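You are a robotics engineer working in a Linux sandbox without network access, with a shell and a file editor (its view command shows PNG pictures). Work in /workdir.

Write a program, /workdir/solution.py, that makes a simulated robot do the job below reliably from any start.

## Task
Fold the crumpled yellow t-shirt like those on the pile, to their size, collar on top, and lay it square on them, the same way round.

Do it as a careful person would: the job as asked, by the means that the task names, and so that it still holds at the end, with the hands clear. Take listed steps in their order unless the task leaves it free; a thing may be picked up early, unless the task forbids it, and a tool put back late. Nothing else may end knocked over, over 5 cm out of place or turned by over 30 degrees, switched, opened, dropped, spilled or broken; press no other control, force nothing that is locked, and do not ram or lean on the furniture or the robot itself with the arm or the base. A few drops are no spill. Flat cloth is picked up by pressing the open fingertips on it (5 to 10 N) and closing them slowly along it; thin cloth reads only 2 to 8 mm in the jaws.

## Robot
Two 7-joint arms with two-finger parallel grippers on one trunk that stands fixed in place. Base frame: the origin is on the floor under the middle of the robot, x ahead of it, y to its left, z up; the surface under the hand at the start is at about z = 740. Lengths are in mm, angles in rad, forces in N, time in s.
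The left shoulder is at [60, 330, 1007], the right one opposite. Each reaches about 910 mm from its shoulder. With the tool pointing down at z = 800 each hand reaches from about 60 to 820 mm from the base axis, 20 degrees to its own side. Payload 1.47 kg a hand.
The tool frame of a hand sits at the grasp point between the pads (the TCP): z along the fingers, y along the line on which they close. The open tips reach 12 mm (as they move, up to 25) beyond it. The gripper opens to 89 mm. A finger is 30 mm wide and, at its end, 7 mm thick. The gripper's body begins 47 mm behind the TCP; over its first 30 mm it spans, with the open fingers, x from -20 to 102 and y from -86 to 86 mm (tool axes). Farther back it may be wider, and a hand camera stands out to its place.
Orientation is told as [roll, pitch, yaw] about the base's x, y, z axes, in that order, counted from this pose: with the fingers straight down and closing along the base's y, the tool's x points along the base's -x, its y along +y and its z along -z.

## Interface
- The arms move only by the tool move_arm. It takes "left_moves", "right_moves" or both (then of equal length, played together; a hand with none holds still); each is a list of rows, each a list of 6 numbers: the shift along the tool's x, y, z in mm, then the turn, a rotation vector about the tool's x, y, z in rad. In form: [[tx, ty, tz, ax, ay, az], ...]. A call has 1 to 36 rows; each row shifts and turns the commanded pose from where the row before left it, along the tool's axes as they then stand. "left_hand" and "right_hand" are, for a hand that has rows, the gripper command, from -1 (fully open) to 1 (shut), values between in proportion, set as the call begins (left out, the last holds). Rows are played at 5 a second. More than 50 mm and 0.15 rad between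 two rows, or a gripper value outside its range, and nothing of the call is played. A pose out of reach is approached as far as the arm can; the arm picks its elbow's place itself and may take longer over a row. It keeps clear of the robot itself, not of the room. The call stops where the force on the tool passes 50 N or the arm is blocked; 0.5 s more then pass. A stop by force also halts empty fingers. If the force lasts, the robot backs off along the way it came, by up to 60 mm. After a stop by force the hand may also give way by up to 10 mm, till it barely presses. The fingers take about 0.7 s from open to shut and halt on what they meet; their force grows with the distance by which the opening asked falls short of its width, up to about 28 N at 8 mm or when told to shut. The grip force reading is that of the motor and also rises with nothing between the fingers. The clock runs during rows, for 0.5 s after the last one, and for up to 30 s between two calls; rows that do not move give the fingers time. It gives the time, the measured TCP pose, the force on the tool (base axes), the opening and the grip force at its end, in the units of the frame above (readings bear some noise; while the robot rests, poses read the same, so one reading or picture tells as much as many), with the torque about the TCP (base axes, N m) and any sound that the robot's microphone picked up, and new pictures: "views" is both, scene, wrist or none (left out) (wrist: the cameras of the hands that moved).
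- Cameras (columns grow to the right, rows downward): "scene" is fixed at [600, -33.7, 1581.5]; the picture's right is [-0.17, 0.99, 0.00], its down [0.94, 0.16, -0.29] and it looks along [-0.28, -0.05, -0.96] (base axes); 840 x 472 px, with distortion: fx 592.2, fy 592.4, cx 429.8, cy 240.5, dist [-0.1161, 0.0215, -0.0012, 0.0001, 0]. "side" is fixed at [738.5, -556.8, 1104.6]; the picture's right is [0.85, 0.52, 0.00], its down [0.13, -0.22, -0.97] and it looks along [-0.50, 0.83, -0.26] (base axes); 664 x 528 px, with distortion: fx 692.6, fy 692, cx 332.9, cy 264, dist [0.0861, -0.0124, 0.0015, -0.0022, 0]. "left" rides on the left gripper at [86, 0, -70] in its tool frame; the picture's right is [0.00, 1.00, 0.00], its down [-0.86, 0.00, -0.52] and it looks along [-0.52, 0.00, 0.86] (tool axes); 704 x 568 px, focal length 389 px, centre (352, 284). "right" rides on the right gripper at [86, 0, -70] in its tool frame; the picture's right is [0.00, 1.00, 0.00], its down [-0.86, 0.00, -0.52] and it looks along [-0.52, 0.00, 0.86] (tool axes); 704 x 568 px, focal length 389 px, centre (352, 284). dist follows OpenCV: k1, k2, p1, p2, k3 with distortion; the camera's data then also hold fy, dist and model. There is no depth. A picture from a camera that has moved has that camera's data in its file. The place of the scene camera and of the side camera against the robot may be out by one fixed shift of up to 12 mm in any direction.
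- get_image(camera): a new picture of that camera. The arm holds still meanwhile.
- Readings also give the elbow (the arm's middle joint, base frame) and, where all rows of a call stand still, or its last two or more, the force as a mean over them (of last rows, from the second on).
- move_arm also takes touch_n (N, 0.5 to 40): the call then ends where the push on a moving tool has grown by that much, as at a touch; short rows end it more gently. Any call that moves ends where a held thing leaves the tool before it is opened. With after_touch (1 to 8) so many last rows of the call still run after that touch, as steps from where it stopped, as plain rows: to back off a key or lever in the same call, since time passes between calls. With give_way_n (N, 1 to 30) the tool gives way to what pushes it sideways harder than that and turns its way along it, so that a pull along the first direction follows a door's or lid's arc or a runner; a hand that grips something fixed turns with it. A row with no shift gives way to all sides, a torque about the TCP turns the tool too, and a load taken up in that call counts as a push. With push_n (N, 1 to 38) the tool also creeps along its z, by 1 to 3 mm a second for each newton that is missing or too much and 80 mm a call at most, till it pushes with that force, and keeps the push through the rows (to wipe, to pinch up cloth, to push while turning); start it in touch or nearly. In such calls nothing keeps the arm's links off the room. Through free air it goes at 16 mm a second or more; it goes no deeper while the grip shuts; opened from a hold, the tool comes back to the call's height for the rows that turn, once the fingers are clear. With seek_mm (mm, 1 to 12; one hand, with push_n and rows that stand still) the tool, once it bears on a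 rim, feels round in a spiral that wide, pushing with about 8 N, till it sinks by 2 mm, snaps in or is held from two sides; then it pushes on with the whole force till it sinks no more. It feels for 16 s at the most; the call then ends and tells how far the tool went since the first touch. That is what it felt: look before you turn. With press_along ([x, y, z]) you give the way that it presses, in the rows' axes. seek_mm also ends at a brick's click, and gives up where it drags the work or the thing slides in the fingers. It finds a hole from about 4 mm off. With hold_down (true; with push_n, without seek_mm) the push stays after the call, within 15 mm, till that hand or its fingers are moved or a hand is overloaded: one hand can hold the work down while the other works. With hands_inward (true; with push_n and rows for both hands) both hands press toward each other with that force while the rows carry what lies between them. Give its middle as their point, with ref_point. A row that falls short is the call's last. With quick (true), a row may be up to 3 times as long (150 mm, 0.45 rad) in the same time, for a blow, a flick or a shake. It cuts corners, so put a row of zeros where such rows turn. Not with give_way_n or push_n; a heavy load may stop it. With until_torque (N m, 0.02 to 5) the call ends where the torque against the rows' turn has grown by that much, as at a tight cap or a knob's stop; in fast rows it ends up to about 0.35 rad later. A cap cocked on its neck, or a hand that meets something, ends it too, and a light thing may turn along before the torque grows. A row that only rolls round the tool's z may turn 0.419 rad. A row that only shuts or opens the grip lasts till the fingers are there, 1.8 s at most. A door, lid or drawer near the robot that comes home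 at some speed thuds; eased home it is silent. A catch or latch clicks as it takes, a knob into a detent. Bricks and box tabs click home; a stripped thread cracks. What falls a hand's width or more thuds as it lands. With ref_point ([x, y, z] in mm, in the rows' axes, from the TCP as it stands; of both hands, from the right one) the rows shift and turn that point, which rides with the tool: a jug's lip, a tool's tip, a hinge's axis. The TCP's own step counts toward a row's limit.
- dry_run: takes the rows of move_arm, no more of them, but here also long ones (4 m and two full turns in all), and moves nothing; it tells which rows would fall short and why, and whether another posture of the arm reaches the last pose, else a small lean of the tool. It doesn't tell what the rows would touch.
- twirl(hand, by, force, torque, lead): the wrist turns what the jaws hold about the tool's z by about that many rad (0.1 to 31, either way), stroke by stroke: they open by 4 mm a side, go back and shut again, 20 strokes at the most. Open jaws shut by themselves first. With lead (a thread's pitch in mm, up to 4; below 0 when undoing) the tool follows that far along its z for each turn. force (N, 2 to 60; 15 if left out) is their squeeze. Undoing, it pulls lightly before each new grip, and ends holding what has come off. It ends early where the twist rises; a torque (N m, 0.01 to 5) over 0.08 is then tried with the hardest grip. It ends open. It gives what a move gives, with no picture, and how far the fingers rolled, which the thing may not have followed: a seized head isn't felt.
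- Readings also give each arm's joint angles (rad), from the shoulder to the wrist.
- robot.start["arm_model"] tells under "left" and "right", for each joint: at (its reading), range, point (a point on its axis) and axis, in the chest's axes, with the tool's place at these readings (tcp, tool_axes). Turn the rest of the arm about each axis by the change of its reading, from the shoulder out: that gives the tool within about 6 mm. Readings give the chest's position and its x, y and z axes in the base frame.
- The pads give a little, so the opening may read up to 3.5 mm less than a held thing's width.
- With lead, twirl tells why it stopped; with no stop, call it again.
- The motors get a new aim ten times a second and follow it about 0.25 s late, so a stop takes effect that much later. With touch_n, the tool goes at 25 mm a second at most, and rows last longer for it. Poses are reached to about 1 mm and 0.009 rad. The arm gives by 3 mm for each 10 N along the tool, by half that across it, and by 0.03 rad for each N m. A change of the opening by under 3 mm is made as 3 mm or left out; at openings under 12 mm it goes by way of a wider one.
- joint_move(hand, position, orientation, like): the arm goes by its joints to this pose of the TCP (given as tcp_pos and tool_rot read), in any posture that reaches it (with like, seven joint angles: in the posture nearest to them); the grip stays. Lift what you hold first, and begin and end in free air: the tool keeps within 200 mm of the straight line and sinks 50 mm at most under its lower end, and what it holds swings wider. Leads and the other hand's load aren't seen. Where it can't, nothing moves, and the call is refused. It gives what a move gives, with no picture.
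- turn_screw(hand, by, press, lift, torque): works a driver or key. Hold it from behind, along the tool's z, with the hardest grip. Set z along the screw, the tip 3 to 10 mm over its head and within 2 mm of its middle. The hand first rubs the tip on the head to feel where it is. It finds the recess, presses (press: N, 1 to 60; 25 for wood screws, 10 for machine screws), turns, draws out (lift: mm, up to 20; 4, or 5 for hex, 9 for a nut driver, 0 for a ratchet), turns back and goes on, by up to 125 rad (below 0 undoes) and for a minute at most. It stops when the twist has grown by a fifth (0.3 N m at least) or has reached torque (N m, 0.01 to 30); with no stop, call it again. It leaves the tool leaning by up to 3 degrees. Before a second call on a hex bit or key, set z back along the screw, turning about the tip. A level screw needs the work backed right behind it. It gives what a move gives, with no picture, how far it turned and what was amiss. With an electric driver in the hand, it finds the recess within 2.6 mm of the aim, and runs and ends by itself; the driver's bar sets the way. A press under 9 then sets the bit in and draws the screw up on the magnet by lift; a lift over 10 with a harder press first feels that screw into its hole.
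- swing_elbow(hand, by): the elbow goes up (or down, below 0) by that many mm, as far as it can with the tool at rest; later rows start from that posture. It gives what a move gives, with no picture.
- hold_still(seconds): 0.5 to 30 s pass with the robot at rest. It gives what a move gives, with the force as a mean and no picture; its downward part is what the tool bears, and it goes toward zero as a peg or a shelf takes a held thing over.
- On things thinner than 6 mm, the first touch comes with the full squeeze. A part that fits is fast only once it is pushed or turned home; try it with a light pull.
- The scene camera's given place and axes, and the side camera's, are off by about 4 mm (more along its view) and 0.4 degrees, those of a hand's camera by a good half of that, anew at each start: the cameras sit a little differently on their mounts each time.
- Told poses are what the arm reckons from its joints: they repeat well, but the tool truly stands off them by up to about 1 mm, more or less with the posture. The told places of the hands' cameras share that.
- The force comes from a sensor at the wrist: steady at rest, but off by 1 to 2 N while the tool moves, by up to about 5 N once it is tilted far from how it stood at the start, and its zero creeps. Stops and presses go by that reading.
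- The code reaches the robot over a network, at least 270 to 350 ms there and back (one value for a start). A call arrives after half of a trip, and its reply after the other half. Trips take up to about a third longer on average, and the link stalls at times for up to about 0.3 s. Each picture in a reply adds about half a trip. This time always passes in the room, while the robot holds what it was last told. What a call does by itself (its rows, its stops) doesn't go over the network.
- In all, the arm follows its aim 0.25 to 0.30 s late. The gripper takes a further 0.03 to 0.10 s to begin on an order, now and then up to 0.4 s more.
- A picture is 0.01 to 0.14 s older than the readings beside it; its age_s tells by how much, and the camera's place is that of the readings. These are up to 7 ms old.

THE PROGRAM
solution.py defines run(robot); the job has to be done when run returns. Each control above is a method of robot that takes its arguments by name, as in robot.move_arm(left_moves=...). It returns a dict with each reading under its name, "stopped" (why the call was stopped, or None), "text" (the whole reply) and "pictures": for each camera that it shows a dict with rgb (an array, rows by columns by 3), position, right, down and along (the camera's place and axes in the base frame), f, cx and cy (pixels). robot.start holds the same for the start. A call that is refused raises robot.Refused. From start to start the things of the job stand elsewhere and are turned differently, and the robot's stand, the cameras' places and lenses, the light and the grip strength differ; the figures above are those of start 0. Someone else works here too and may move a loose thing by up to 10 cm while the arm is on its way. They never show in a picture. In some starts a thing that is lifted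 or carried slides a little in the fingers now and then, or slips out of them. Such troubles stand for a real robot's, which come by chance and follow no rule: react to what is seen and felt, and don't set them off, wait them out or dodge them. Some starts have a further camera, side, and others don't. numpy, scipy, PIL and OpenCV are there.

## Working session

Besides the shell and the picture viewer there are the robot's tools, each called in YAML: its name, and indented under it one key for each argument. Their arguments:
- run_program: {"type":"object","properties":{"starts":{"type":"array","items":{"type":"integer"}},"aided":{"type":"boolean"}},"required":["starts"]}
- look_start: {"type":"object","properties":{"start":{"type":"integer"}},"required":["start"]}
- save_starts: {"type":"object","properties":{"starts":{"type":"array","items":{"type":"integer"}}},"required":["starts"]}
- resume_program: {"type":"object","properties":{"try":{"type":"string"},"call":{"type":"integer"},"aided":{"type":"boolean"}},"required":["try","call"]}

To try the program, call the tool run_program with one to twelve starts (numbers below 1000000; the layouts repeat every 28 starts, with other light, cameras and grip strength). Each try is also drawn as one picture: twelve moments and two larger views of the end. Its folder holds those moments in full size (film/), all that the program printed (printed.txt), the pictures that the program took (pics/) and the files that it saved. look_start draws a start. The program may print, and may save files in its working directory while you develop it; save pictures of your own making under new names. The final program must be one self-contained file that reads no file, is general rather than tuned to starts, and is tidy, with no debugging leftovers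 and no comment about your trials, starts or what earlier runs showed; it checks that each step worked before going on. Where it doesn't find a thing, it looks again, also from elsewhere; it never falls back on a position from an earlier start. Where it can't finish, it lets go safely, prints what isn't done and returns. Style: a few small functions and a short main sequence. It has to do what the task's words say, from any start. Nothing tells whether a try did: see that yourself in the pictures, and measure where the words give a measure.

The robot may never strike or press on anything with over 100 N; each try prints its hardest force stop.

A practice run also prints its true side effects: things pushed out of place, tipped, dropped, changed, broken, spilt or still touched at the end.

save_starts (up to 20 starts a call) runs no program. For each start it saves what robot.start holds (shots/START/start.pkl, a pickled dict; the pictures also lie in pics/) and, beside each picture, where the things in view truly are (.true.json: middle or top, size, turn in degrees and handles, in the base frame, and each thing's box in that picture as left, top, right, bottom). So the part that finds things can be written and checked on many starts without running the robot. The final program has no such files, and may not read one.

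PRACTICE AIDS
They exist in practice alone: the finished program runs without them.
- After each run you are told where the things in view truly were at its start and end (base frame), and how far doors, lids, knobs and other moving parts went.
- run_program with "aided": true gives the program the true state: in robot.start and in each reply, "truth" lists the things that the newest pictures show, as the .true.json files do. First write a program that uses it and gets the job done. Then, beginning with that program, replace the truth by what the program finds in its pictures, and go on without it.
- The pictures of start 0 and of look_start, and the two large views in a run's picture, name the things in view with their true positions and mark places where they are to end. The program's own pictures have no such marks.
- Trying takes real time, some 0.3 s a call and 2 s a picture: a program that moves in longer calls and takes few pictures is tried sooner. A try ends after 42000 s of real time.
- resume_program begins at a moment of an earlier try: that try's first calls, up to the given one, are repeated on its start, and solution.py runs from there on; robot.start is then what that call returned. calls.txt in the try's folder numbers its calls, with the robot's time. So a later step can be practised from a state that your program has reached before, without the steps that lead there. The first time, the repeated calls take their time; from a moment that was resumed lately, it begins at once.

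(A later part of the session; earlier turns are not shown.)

View /tmp/a.png

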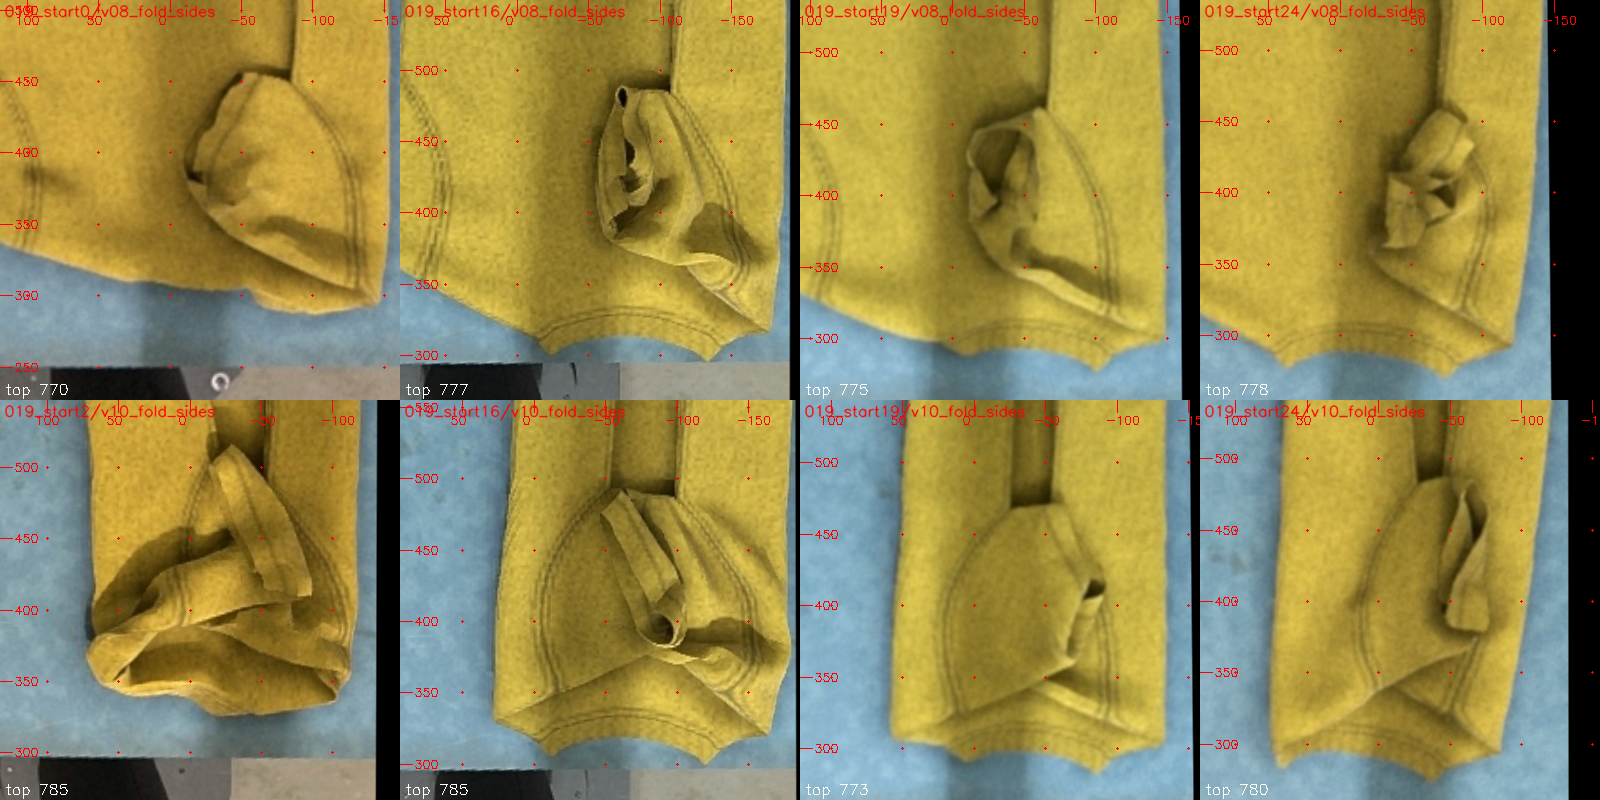

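View /tmp/b.png

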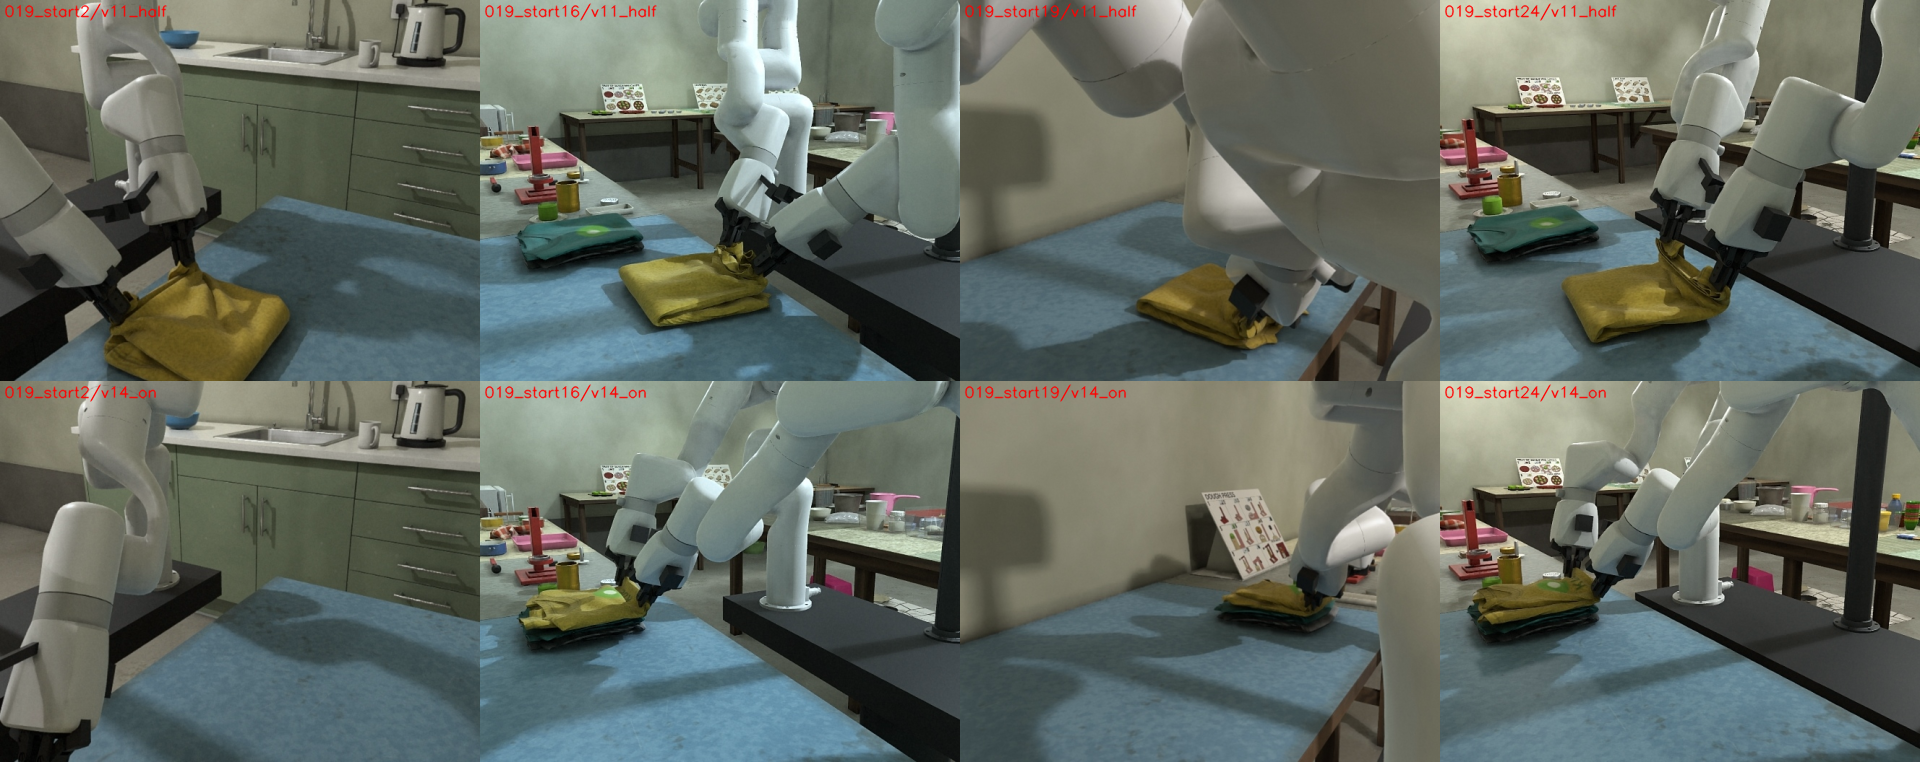

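```bash
cd /workdir; wc -l dev/*.py; ls runs | tail -30
```

```text
    17 dev/crop.py
    12 dev/e1.py
    32 dev/e2.py
    54 dev/e3.py
   137 dev/e4.py
   142 dev/e5.py
   163 dev/e6.py
   179 dev/e7.py
   171 dev/e8.py
    27 dev/geo.py
    61 dev/harness.py
    65 dev/lib0.py
   111 dev/lib1.py
   146 dev/lib2.py
   527 dev/main.py
    16 dev/mont.py
    38 dev/show.py
    10 dev/tv.py
     4 dev/var.py
    60 dev/vis.py
   103 dev/vis2.py
    20 dev/zoom.py
  2095 total
016_start0
016_start12
016_start2
017_start0
017_start1
017_start11
017_start12
017_start16
017_start17
017_start19
017_start2
017_start24
017_start5
017_start6
017_start8
018_start27
018_start55
018_start83
019_start0
019_start1
019_start11
019_start12
019_start16
019_start17
019_start19
019_start2
019_start24
019_start5
019_start6
019_start8
```

```bash
cd /workdir; cat dev/main.py
```

```text
"""Folds the crumpled t-shirt and lays it on the pile.

The shirt is hung by its sleeves and laid out back up, lifted by the hem till the collar falls
open, folded at both sides and in half, and then carried by that fold onto the pile, which turns
it collar up. A hand's pose is [x, y, z of the fingertips, heading, lean, roll]: the fingers
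close across the heading, lean points them along it and roll to its left.
"""
import cv2
import numpy as np
from scipy import ndimage, optimize
from scipy.spatial.transform import Rotation

PI = np.pi
HANDS = ("left", "right")
SIDE = {"left": 1, "right": -1}
FLIP = np.diag([1.0, -1.0, -1.0])
TABLE = 740.0
PILE_HEIGHT = 41.0
FINGERTIP = 25.0
CELL = 2.0
GRID = np.float32(np.stack(np.meshgrid(np.arange(100, 1160, CELL), np.arange(-900, 900, CELL), indexing="ij"), -1))
# Half the shirt's outline: mm down from the top of the collar, mm across from the middle.
PATTERN = np.array([(14, 0), (11, 30), (0, 58), (10, 65), (52, 155), (90, 217), (135, 261), (212, 205), (201, 172)], float)
LENGTH, HALF_WIDTH, HALF_FOLDED = 475, 169, 108
# The path on which hanging cloth is laid down taut: share of the way left, share of the height.
LAY = np.array([(1.0, 1.04), (0.79, 0.93), (0.54, 0.70), (0.29, 0.38), (0.10, 0.11)])


class Setback(Exception):
    """A step didn't work."""


# ---- Geometry

def unit(angle):
    return np.array([np.cos(angle), np.sin(angle)])


def bearing(vector):
    return float(np.arctan2(vector[1], vector[0]))


def nearest(angle, to, period=2 * PI):
    return angle + period * np.round((to - angle) / period)


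def place(frame, points):
    """Points given in a frame (x, y, turn) on the table, in the base frame."""
    return np.asarray(points, float) @ np.array([unit(frame[2]), unit(frame[2] + PI / 2)]) + frame[:2]


def within(frame, points):
    """The reverse of place."""
    return (points - frame[:2]) @ np.array([unit(frame[2]), unit(frame[2] + PI / 2)]).T


def pose(xy, height, heading=0.0, lean=0.0, roll=0.0):
    return np.array([*xy, TABLE + height, heading, lean, roll], float)


def shifted(p, xy=(0, 0), up=0.0, tilt=(0, 0)):
    """The pose moved, and its fingers tilted towards a direction on the table."""
    return p + [*xy, up, 0, unit(p[3]) @ tilt, unit(p[3] + PI / 2) @ tilt]


def tool(p):
    """The TCP and the tool's axes."""
    axes = Rotation.from_euler("ZXY", [p[3], p[5], -p[4]]).as_matrix() @ FLIP
    return p[:3] - FINGERTIP * axes[:, 2], axes


def attitude(axes):
    heading, roll, pitch = Rotation.from_matrix(axes @ FLIP).as_euler("ZXY")
    return heading, -pitch, roll


def outward(hand, xy):
    return bearing([xy[0] - 60, xy[1] - 330 * SIDE[hand]])


def spare_reach(hand, p):
    tcp, axes = tool(p)
    wrist = tcp - 247 * axes[:, 2] - [60, 330 * SIDE[hand], 1007]
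    along = wrist @ axes[:, 2]
    return 649 - np.hypot(along, np.linalg.norm(wrist - along * axes[:, 2]) - 76)


def reachable(hand, p, free=(4, 5)):
    """The pose, tilted just so far that the arm is neither stretched nor cramped."""
    p, margin = p.copy(), np.clip(0.25 * (p[2] - TABLE) - 4, 10, 32)
    p[3] = np.clip(p[3], outward(hand, p) - 2.85, outward(hand, p) + 2.85)
    for _ in range(40):
        now = spare_reach(hand, p)
        lack = np.clip(now, margin, 445) - now
        if abs(lack) < 0.5:
            break
        slope = np.array([100 * (spare_reach(hand, p + 0.01 * np.eye(6)[i]) - now) * (i in free) for i in range(6)])
        size = np.linalg.norm(slope)
        if size < 25:
            break
        p += np.clip(lack / size, -0.05, 0.05) * slope / size
    return p


def pinch_pose(hand, xy, heading, lean=0.0):
    """Both fingertips on the table; far out, the hand turns a little so that leaning gains reach."""
    towards = nearest(outward(hand, xy), heading) - heading
    for give in np.arange(0, 0.65, 0.1):
        p = reachable(hand, pose(xy, 8, heading + np.clip(towards, -give, give), lean), free=(4,))
        if spare_reach(hand, p) > 9 and p[4] < max(lean, 0.5) + give + 0.01:
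            break
    return shifted(p, up=15 * abs(np.sin(p[4])))


def view_pose(hand, target, apart, lean):
    """The hand's camera high over the table, looking at it from the hand's own side."""
    aim = np.array([target[0], target[1] + SIDE[hand] * apart, TABLE])
    for k in np.arange(0, 1, 0.04):
        camera = (1 - k) * (aim + [0, 0, 590]) + k * np.array([400, SIDE[hand] * 250, 1200])
        axes = Rotation.align_vectors([aim - camera], [[0, 0, -1]])[0].as_matrix() @ tool(pose((0, 0), 0, -SIDE[hand] * PI / 2, lean))[1]
        p = np.array([*(camera - axes @ [86, 0, -70 - FINGERTIP]), *attitude(axes)])
        if spare_reach(hand, p) > 25:
            break
    return p


def subdivide(paths, steps, turn):
    """Paths (hands x stations x 6) with stations put in, so that no row is too long."""
    stations, limits = [paths[:, 0]], []
    for a, b, step in zip(paths.swapaxes(0, 1), paths.swapaxes(0, 1)[1:], steps):
        swing = max(Rotation.from_matrix(tool(p)[1].T @ tool(q)[1]).magnitude() for p, q in zip(a, b))
        swing = max(swing, np.linalg.norm((b - a)[:, 3:], axis=1).max())
        way = np.linalg.norm((b - a)[:, :3], axis=1).max() + FINGERTIP * np.linalg.norm((b - a)[:, 4:], axis=1).max()
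        n = int(np.ceil(max(way / step, swing / turn, 0.5)))
        stations += list(np.linspace(a, b, n + 1)[1:])
        limits += [step] * n
    return np.stack(stations, 1), np.array(limits)


def rows(path):
    frames = [tool(p) for p in path]
    return [[*map(float, a.T @ (q - p)), *map(float, Rotation.from_matrix(a.T @ b).as_rotvec())]
            for (p, a), (q, b) in zip(frames, frames[1:])]


# ---- The arms

class Arms:
    def __init__(self, robot):
        self.robot, self.read, self.at, self.holding = robot, dict(robot.start), {}, set()
        for hand in HANDS:
            self.sync(hand)

    def sync(self, hand):
        axes = Rotation.from_euler("xyz", self.read[hand + "_tool_rot"]).as_matrix() @ np.diag([-1.0, 1.0, -1.0])
        tip = self.read[hand + "_tcp_pos"] + FINGERTIP * axes[:, 2]
        heading, lean, roll = attitude(axes)
        wound = outward(hand, tip) + SIDE[hand] * self.read[hand + "_joint angles"][6]
        self.at[hand] = np.array([*tip, nearest(heading, wound), lean, roll])

    def move(self, goals, step=48, rest=0, opening=None, **options):
        """Takes each hand through its pose or poses, and checks that it still has what it held."""
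        paths = np.array([[self.at[hand], *np.atleast_2d(goal)] for hand, goal in goals.items()])
        paths, steps = subdivide(paths, [step] * (paths.shape[1] - 1), 0.125)
        paths = np.array([[p if np.allclose(p, path[0]) else reachable(hand, p) for p in path] for hand, path in zip(goals, paths)])
        paths = subdivide(paths, np.minimum(1.25 * steps, 49.5), 0.148)[0]
        paths = np.concatenate([paths] + [paths[:, -1:]] * rest, 1)
        if opening is not None:
            options.update({hand + "_hand": 1 - 2 * opening / 89 for hand in goals})
        for first in range(0, paths.shape[1] - 1, 36):
            parts = dict(zip(goals, paths[:, first:first + 37]))
            reply = self.robot.move_arm(**{hand + "_moves": rows(part) for hand, part in parts.items()}, **options)
            self.read.update(reply)
            for hand, part in parts.items():
                self.at[hand] = part[-1]
                if reply["stopped"] or "push_n" in options or np.linalg.norm(tool(part[-1])[0] - reply[hand + "_tcp_pos"]) > 6:
                    self.sync(hand)
            note(self, reply, goals)  #DEV
            if GHOST: continue  #DEV
            if any(reply[hand + "_opening"] < 0.5 for hand in self.holding):
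                raise Setback("the shirt slipped from the fingers")
            if reply["stopped"]:
                break
        return reply

    def stay(self, hands, count, **options):
        return self.move({hand: self.at[hand] for hand in hands}, rest=count - 1, **options)

    def pinch(self, poses, width, push=6):
        """Presses the open fingertips on the cloth and shuts them; a hand that missed tries wider."""
        for attempt in range(2):
            self.move({hand: [shifted(p, up=25 if attempt else 80), p] for hand, p in poses.items()}, opening=width + 12 * attempt)
            if GHOST: return  #DEV
            for _ in range(3):
                reply = self.stay(poses, 3, push_n=push)
                if all(reply[hand + "_ft_force"][2] > 0.5 * push for hand in poses):
                    break
            reply = self.stay(poses, 1, push_n=push, opening=0)
            self.holding |= {hand for hand in poses if reply[hand + "_opening"] > 1}
            poses = {hand: p for hand, p in poses.items() if hand not in self.holding}
            if not poses:
                return
            log('      ! missed', list(poses))  #DEV
        raise Setback("the fingers didn't catch the cloth")

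    def release(self, hands, width=30, stroke=None):
        """Opens the fingers and draws them out, stroking the cloth's edge flat if asked."""
        self.holding -= set(hands)
        self.stay(hands, 1, opening=width)
        out = {hand: shifted(self.at[hand], stroke, 8) if stroke is not None else
               self.at[hand] - [*(45 * tool(self.at[hand])[1][:, 2]), 0, 0, 0] for hand in hands}
        self.move({hand: [p, shifted(p, up=60)] for hand, p in out.items()})

    def unwind(self, hand, p):
        """Goes to the pose by the joints if the arm has twisted itself up."""
        joints, out = self.read[hand + "_joint angles"], outward(hand, p)
        if abs(joints[2]) < 1.2 and abs(joints[4]) < 1.6 and abs(joints[0] + SIDE[hand] * outward(hand, self.at[hand])) < 1:
            return
        tcp, axes = tool(p)
        try:
            self.read.update(self.robot.joint_move(
                hand=hand, position=tcp.tolist(), like=[-SIDE[hand] * out, 0, -0.2, 1.4, 0.1, 1.6, float(SIDE[hand] * (p[3] - out))],
                orientation=Rotation.from_matrix(axes @ np.diag([-1.0, 1.0, -1.0])).as_euler("xyz").tolist()))
        except self.robot.Refused:
            log('      ! unwind refused')  #DEV
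            return
        self.sync(hand)
        note(self, self.read, [hand], False)  #DEV

    def look(self, target, hands=HANDS, apart=150, lean=0.33):
        poses = {hand: view_pose(hand, target, apart, lean) for hand in hands}
        for hand, p in poses.items():
            self.unwind(hand, p)
        self.move(poses, opening=89)
        if GHOST: return []  #DEV
        return [self.robot.get_image(camera=hand)["pictures"][hand] for hand in hands]


class Hold:
    """Both hands on one taut line of the cloth, moved as one."""

    def __init__(self, arms, slack=0.0):
        left, right = arms.at["left"][:2], arms.at["right"][:2]
        self.arms, self.middle, self.width = arms, (left + right) / 2, np.linalg.norm(left - right) - slack
        self.turn = nearest(bearing(left - right) - PI / 2, 0)
        self.grips = {hand: (arms.at[hand][3] - self.turn, arms.at[hand][4]) for hand in HANDS}

    def station(self, hand, middle, height, turn=0.0, tilt=0.0):
        heading, lean = self.grips[hand]
        p = pose(middle + SIDE[hand] * self.width / 2 * unit(turn + PI / 2), height, turn + heading, lean)
        return shifted(p, tilt=tilt * unit(turn))

    def carry(self, stations, **options):
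        self.arms.move({hand: [self.station(hand, *s) for s in stations] for hand in HANDS}, **options)


# ---- Seeing

def colours(picture, height):
    """What lies where on a level plane, by its colour."""
    ray = np.dstack([GRID, np.full(GRID.shape[:2], TABLE + height)]) - picture["position"]
    depth = np.maximum(ray @ picture["along"], 1)
    column, row = (np.float32(picture[c] + picture["f"] * (ray @ picture[axis]) / depth) for c, axis in (("cx", "right"), ("cy", "down")))
    rgb = cv2.remap(cv2.GaussianBlur(picture["rgb"], (0, 0), 0.7), column, row, cv2.INTER_LINEAR)
    r, g, b = np.moveaxis(np.log(np.float32(rgb) + 6), -1, 0)
    warm = (r + g) / 2 - b
    return {"shirt": (warm > 0.5) & (g - r < 0.05) | (warm > 0.45) & (g - r > 0.15), "print": (warm > 0.45) & (g - r > 0.15),
            "pile": (g - r > 0.4) & (g - b > -0.03) & (warm < 0.3), "mat": (b - r > 0.12) & (b - g > 0.02)}


def patch(pictures, kind, but, height):
    """The largest patch of one kind that no picture shows to be something else."""
    views = [colours(picture, height) for picture in pictures]
    mask = np.any([v[kind] for v in views], 0) & ~np.any([v[other] for v in views for other in but], 0)
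    mask = cv2.morphologyEx(cv2.medianBlur(np.uint8(mask), 3), cv2.MORPH_CLOSE, np.ones((3, 3), np.uint8))
    contours = cv2.findContours(mask, cv2.RETR_EXTERNAL, cv2.CHAIN_APPROX_NONE)[0]
    filled = np.zeros_like(mask)
    if contours:
        cv2.drawContours(filled, [max(contours, key=cv2.contourArea)], 0, 1, -1)
    return filled > 0


def shirt_mask(pictures, height=4):
    return patch(pictures, "shirt", ("mat", "pile"), height)


def tip(points, score, inset=18):
    """Where to pinch the point of the outline that scores highest, and the way it points."""
    end = points[np.argmax(score)]
    way = bearing(end - points[np.linalg.norm(points - end, axis=1) < 55].mean(0))
    return end - inset * unit(way), way


def trace(corners, step):
    corners = np.asarray(corners, float)
    return np.vstack([np.linspace(a, b, max(1, round(np.linalg.norm(b - a) / step)), endpoint=False) for a, b in zip(corners, corners[1:])])


def match(mask, edge, inner, about):
    """The frame, turned about so, in which a piece of the pattern lies on the outline, and each point's miss."""
    depth = CELL * (cv2.distanceTransform(np.uint8(mask), cv2.DIST_L2, 5) - cv2.distanceTransform(np.uint8(~mask), cv2.DIST_L2, 5))

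    def miss(points, order=1):
        return ndimage.map_coordinates(depth, np.moveaxis((points - GRID[0, 0]) / CELL, -1, 0), order=order, mode="nearest")

    rim, tries = GRID[mask & ~ndimage.binary_erosion(mask)][::3], []
    for turn in about + np.radians(np.arange(-30, 31, 3)):
        turned = place([0, 0, turn], np.vstack([edge, inner]))
        for k in (len(edge) // 4, 3 * len(edge) // 4):
            off = miss(rim[:, None] + (turned - turned[k]), 0)
            cost = np.minimum(np.abs(off[:, :len(edge)]), 20).mean(1) + 20 * (off[:, len(edge):] < 0).mean(1)
            tries.append((cost.min(), *(rim[cost.argmin()] - turned[k]), turn))
    best = min((optimize.least_squares(lambda f: miss(place(f, edge)), t[1:], loss="cauchy", f_scale=3, x_scale=[1, 1, 0.005])
                for t in sorted(tries)[:6]), key=lambda fit: fit.cost)
    return best.x, np.minimum(np.abs(best.fun), 30)


def find_hem(mask, about):
    edge = trace([(320, HALF_WIDTH), (LENGTH, HALF_WIDTH), (LENGTH, -HALF_WIDTH), (320, -HALF_WIDTH)], 12)
    frame, miss = match(mask, edge, [(260, 120), (260, -120), (420, 100), (420, -100)], about)
    log('hem', frame, miss.mean())  #DEV
    return frame, miss.mean()


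def find_body(mask, about, halves):
    """The shirt's frame, given how far it reaches to each side, and the misses at its top and below."""
    top, below = [], []
    for side, half in halves.items():
        reach = min(half, 150) - 10
        top.append(trace([*PATTERN[:4], (10 + (reach - 65) * 0.467, reach)], 6) * [1, side])
        below.append(trace([(230 if half > 150 else 60, half), (LENGTH, half), (LENGTH, 0)], 14) * [1, side])
    frame, miss = match(mask, np.vstack(top + below), [(80, 60), (80, -60), (400, 60), (400, -60)], about)
    count = sum(map(len, top))
    log('body', frame, miss[:count].mean(), miss[count:].mean())  #DEV
    return frame, miss[:count].mean(), miss[count:].mean()


def see_shirt(arms, target, **view):
    pictures = arms.look(target, **view)
    if GHOST: return ghost_mask()  #DEV
    keep(arms, pictures)  #DEV
    mask = shirt_mask(pictures)
    if mask.sum() * CELL ** 2 < 8000:
        raise Setback("the shirt isn't where it should be")
    return mask


def see_body(arms, expected, halves):
    expect(expected, halves)  #DEV
    mask = see_shirt(arms, place(expected, (LENGTH / 2, 0)))
    return (mask, *find_body(mask, expected[2], halves))


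class Room:
    """Where the pile is, and where there is room on the mat."""

    def __init__(self, arms):
        if GHOST: self.pile = np.array(PILES[LAYOUT], float)  #DEV
        if GHOST: arms.look((520, HEAPS[LAYOUT][1] - 100))  #DEV
        if not GHOST:  #DEV
         mask = shirt_mask([arms.robot.start["pictures"][hand] for hand in HANDS])
         pictures = arms.look((520, GRID[mask].mean(0)[1] - 100))
         keep(arms, pictures)  #DEV
         self.pile = np.array(cv2.minAreaRect(GRID[patch(pictures, "pile", ("mat",), PILE_HEIGHT - 6)])[0])
        self.near, self.left = self.pile[0] - 251, self.pile[1] + 843
        middle = np.clip(30 + 0.5 * (self.near - 190), self.pile[1] + 400, self.left - 290)
        self.collar = np.array([max(self.near + 12, 270 - 0.3 * max(middle - 100, 0)), middle])
        log('room', self.pile, self.collar)  #DEV


# ---- The steps

def take_sleeves(arms, room):
    """Hangs the shirt by its outermost tip, trails it on the table and pinches the tail's right end."""
    expect('heap')  #DEV
    points = GRID[see_shirt(arms, (room.near + 290, room.pile[1] + 450))]
    xy, way = tip(points, np.linalg.norm(points - points.mean(0), axis=1) + 0.1 * points[:, 1])
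    arms.move({"right": pose((380, min(room.collar[1] - 400, -300)), 360, 0.8, 0.2)})
    arms.pinch({"left": pinch_pose("left", xy, nearest(way, 0))}, 40)
    start, drag = np.array([max(room.near + 80, 320), np.clip(-130, room.pile[1] + 290, room.left - 440)]), 0.6
    arms.move({"left": [shifted(arms.at["left"], up=100), pose(start, 600, 0.1, 1)]}, rest=2)
    arms.move({"left": [pose(start + far * unit(drag), *rest) for far, *rest in ((185, 555, 0.4, 1), (370, 480, 0.6, 1), (560, 370, 0.2, 0.85))]}, step=40)
    expect('tail', start + 330 * unit(drag))  #DEV
    points = GRID[see_shirt(arms, start + 330 * unit(drag), hands=["right"], apart=230, lean=0.6)]
    xy, way = tip(points, points @ unit(drag + PI + 0.4))
    p = pinch_pose("right", xy, nearest(way, 0.8, PI), 0.25)
    arms.move({"right": shifted(p, (-40, -130), 130)})
    arms.pinch({"right": p}, 40)


def lay_out(arms, room):
    """Stretches the shirt between its sleeves and lays it down towards the robot."""
    end, drop = room.collar + (100, 0), 355
    hold = Hold(arms)
    hold.grips = {hand: (nearest(PI / 2, heading, PI), 0) for hand, (heading, _) in hold.grips.items()}
    hold.width = min(hold.width, 430)
    arms.move({hand: [shifted(arms.at[hand], up=70 * (hand == "right")), hold.station(hand, end + (260, 0), drop + 20)] for hand in HANDS})
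    arms.move({hand: shifted(arms.at[hand], (0, SIDE[hand] * (130 - 95 * GHOST))) for hand in HANDS}, step=5, touch_n=3)
    hold.width = Hold(arms, 5).width
    log('width', hold.width)  #DEV
    hold.carry([(end + (left * (drop + 25), 0), high * drop) for left, high in LAY] + [(end, 14)], step=40)
    arms.release(HANDS)


def open_collar(arms, room):
    """Lifts the hem till the top of the shirt, which lies folded back, falls open; lays it down again."""
    expect('laid', np.r_[room.collar - (40, 0), 0])  #DEV
    mask = see_shirt(arms, room.collar + (260, 0))
    hem, miss = find_hem(mask, 0)
    if miss > 7:
        raise Setback("the shirt didn't spread out")
    inside = within(hem, GRID[mask])
    fold = inside[np.abs(inside[:, 1]) < 60, 0].min()
    log('fold', fold)  #DEV
    arms.pinch({hand: pinch_pose(hand, place(hem, (LENGTH - 20, SIDE[hand] * 148)), hem[2], 0.2) for hand in HANDS}, 32)
    hold, end = Hold(arms, -2), room.collar + (LENGTH - 20, 0)
    top, height = place(hem, (fold + V['du'], 0)), (LENGTH - 20 - fold + V['dz']) / LAY[0, 1]
    hold.carry([(hold.middle + left * (top - hold.middle), 8 + high * height, hold.turn) for left, high in LAY[::-1]], step=35, rest=3)
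    snap(arms, 'up')  #DEV
    hold.carry([(end + left * (top - end), high * height, left * hold.turn) for left, high in LAY[1:]] + [(end, 14)], step=35)
    arms.release(HANDS)


def arc(p, line, out, share, rise):
    """The pose after that share of half a turn about a fold line; out points from the line to the pose."""
    radius, angle = (p[:2] - line) @ out, share * PI
    p = shifted(p, radius * (np.cos(angle) - 1) * out)
    p[2] = TABLE + 8 + 0.85 * radius * np.sin(angle) + (rise - 8) * share
    return p


def fold_side(arms, mask, body, side, drag):
    """Turns one side over by its sleeve and hem corner, after drawing the shirt that far to this side."""
    near, far = HANDS[::side]
    out = side * unit(body[2] + PI / 2)
    points = GRID[mask][within(body, GRID[mask])[:, 0] < 230]
    sleeve = tip(points, points @ (out - 0.3 * unit(body[2])), 17)[0]
    arms.pinch({near: pinch_pose(near, sleeve, body[2], 0.25),
                far: pinch_pose(far, place(body, (LENGTH - 20, side * (HALF_WIDTH - 16))), body[2], 0.1)}, 30)
    line, start = place(body, (0, side * HALF_FOLDED)), dict(arms.at)
    stations = [(0.15, 0)] + [(share, drag) for share in np.linspace(0.15, 1, 8)]
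    tilts = {far: 0.7, near: -0.25}
    arms.move({hand: [shifted(arc(start[hand], line, out, share, 24), slide * out, tilt=tilts[hand] * share * out) for share, slide in stations]
               for hand in HANDS}, step=25)
    snap(arms, 'over')  #DEV
    arms.release([far], stroke=-35 * out if V['wipe'] else None)
    arms.move({far: pose(place(body, (330, -side * 330)), 300, body[2], 0.3)})
    if V['retilt']:
        arms.move({near: shifted(arms.at[near], tilt=0.85 * out)})
    arms.release([near], stroke=-45 * out if V['wipe'] else None)
    return body + [*(drag * out), 0]


def fold_sides(arms, room):
    halves = {1: HALF_WIDTH, -1: HALF_WIDTH}
    mask, body, top, below = see_body(arms, np.array([*room.collar, 0]), halves)
    if top > 10 or below > 12:
        raise Setback("the shirt doesn't lie flat")
    first = -1 if body[1] > -10 else 1
    goal = np.clip(first * (45 + 0.4 * (room.near - 190)), room.pile[1] + 290, room.left - 185)
    for side, drag in ((first, max(first * (goal - body[1]), 0)), (-first, 0)):
        body = fold_side(arms, mask, body, side, drag)
        halves[side] = HALF_FOLDED
        mask, body, top, below = see_body(arms, body, halves)
    return mask, body


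def fold_half(arms, mask, body):
    """Turns the hem over onto the collar."""
    inside = within(body, GRID[mask])
    edges = dict(zip(HANDS, np.percentile(inside[np.abs(inside[:, 0] - LENGTH + 40) < 15, 1], [99, 1])))
    arms.pinch({hand: pinch_pose(hand, place(body, (LENGTH - 22, edges[hand] - SIDE[hand] * 26)), body[2] - SIDE[hand] * PI / 2, 0.35)
                for hand in HANDS}, 38, 7)
    line, out, start = place(body, (243, 0)), unit(body[2]), dict(arms.at)
    arms.move({hand: [shifted(arc(start[hand], line, out, share, 42), tilt=0.6 * max(2 * share - 1, 0) * out) for share in np.linspace(0, 1, 9)[1:]]
               for hand in HANDS}, step=25)
    snap(arms, 'half')  #DEV
    arms.release(HANDS, stroke=-35 * out if V['wipe'] else None)


def stack(arms, room, body):
    """Lifts the packet by its fold and lays it on the pile from the far edge to the near one."""
    expect('packet', body)  #DEV
    inside = within(body, GRID[see_shirt(arms, place(body, (160, 0)))])
    spine = np.percentile(inside[:, 0], 99) - 20
    edges = dict(zip(HANDS, np.percentile(inside[np.abs(inside[:, 0] - spine) < 15, 1], [99.5, 0.5])))
    log('spine', spine, edges)  #DEV
    grips = {hand: place(body, (spine, edges[hand] - SIDE[hand] * 22)) for hand in HANDS}
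    arms.move({"right": pose(grips["right"] - (60, 100), 260, 0.3 - PI / 2)})
    arms.pinch({hand: pinch_pose(hand, grips[hand], body[2] - PI / 2, lean) for hand, lean in zip(HANDS, (0.6, -0.1))}, 44, 7)
    hold = Hold(arms, -3)
    hold.carry([(hold.middle - back * unit(body[2]), height, hold.turn) for back, height in ((20, 90), (60, 190), (100, 300))], step=30, rest=2)
    snap(arms, 'spine')  #DEV
    corner = room.pile + (-108, hold.width / 2)

    def station(left, height, turn, tilt=0.0):
        lead = corner + 70 * np.array([np.sin(turn), 1 - np.cos(turn)]) + 245 * left * unit(turn)
        return lead - hold.width / 2 * unit(turn + PI / 2), PILE_HEIGHT + height, turn, tilt

    for turn in np.arange(0, 0.9, 0.05):
        if spare_reach("left", reachable("left", hold.station("left", *station(1, 262, turn)))) > 30:
            break
    log('turn', turn)  #DEV
    hold.carry([station(1, 262, turn)], step=30, rest=3)
    hold.carry([station(left, 8 + high * 224, turn, 0.3 * (1 - left)) for left, high in LAY] +
               [station(0, 26, share * turn, 0.3) for share in (1, 0.5, 0)], step=25)
    snap(arms, 'on')  #DEV
    arms.release(HANDS, 36)
    arms.move({"left": [shifted(arms.at["left"], (0, 100), 80), pose((480, max(room.pile[1] + 450, 50)), 360, -PI / 2, 0.3)]})
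    keep(arms, arms.look(room.pile, ["right"], 0))  #DEV
    snap(arms, 'end')  #DEV


def run(robot):
    arms = Arms(robot)
    room = Room(arms)
    try:
        take_sleeves(arms, room)
        lay_out(arms, room)
        open_collar(arms, room)
        mask, body = fold_sides(arms, room)
        fold_half(arms, mask, body)
        stack(arms, room, body)
    except Setback as why:
        print("Not done:", why)
        log('      ! setback', why)  #DEV
        arms.release(HANDS)
```

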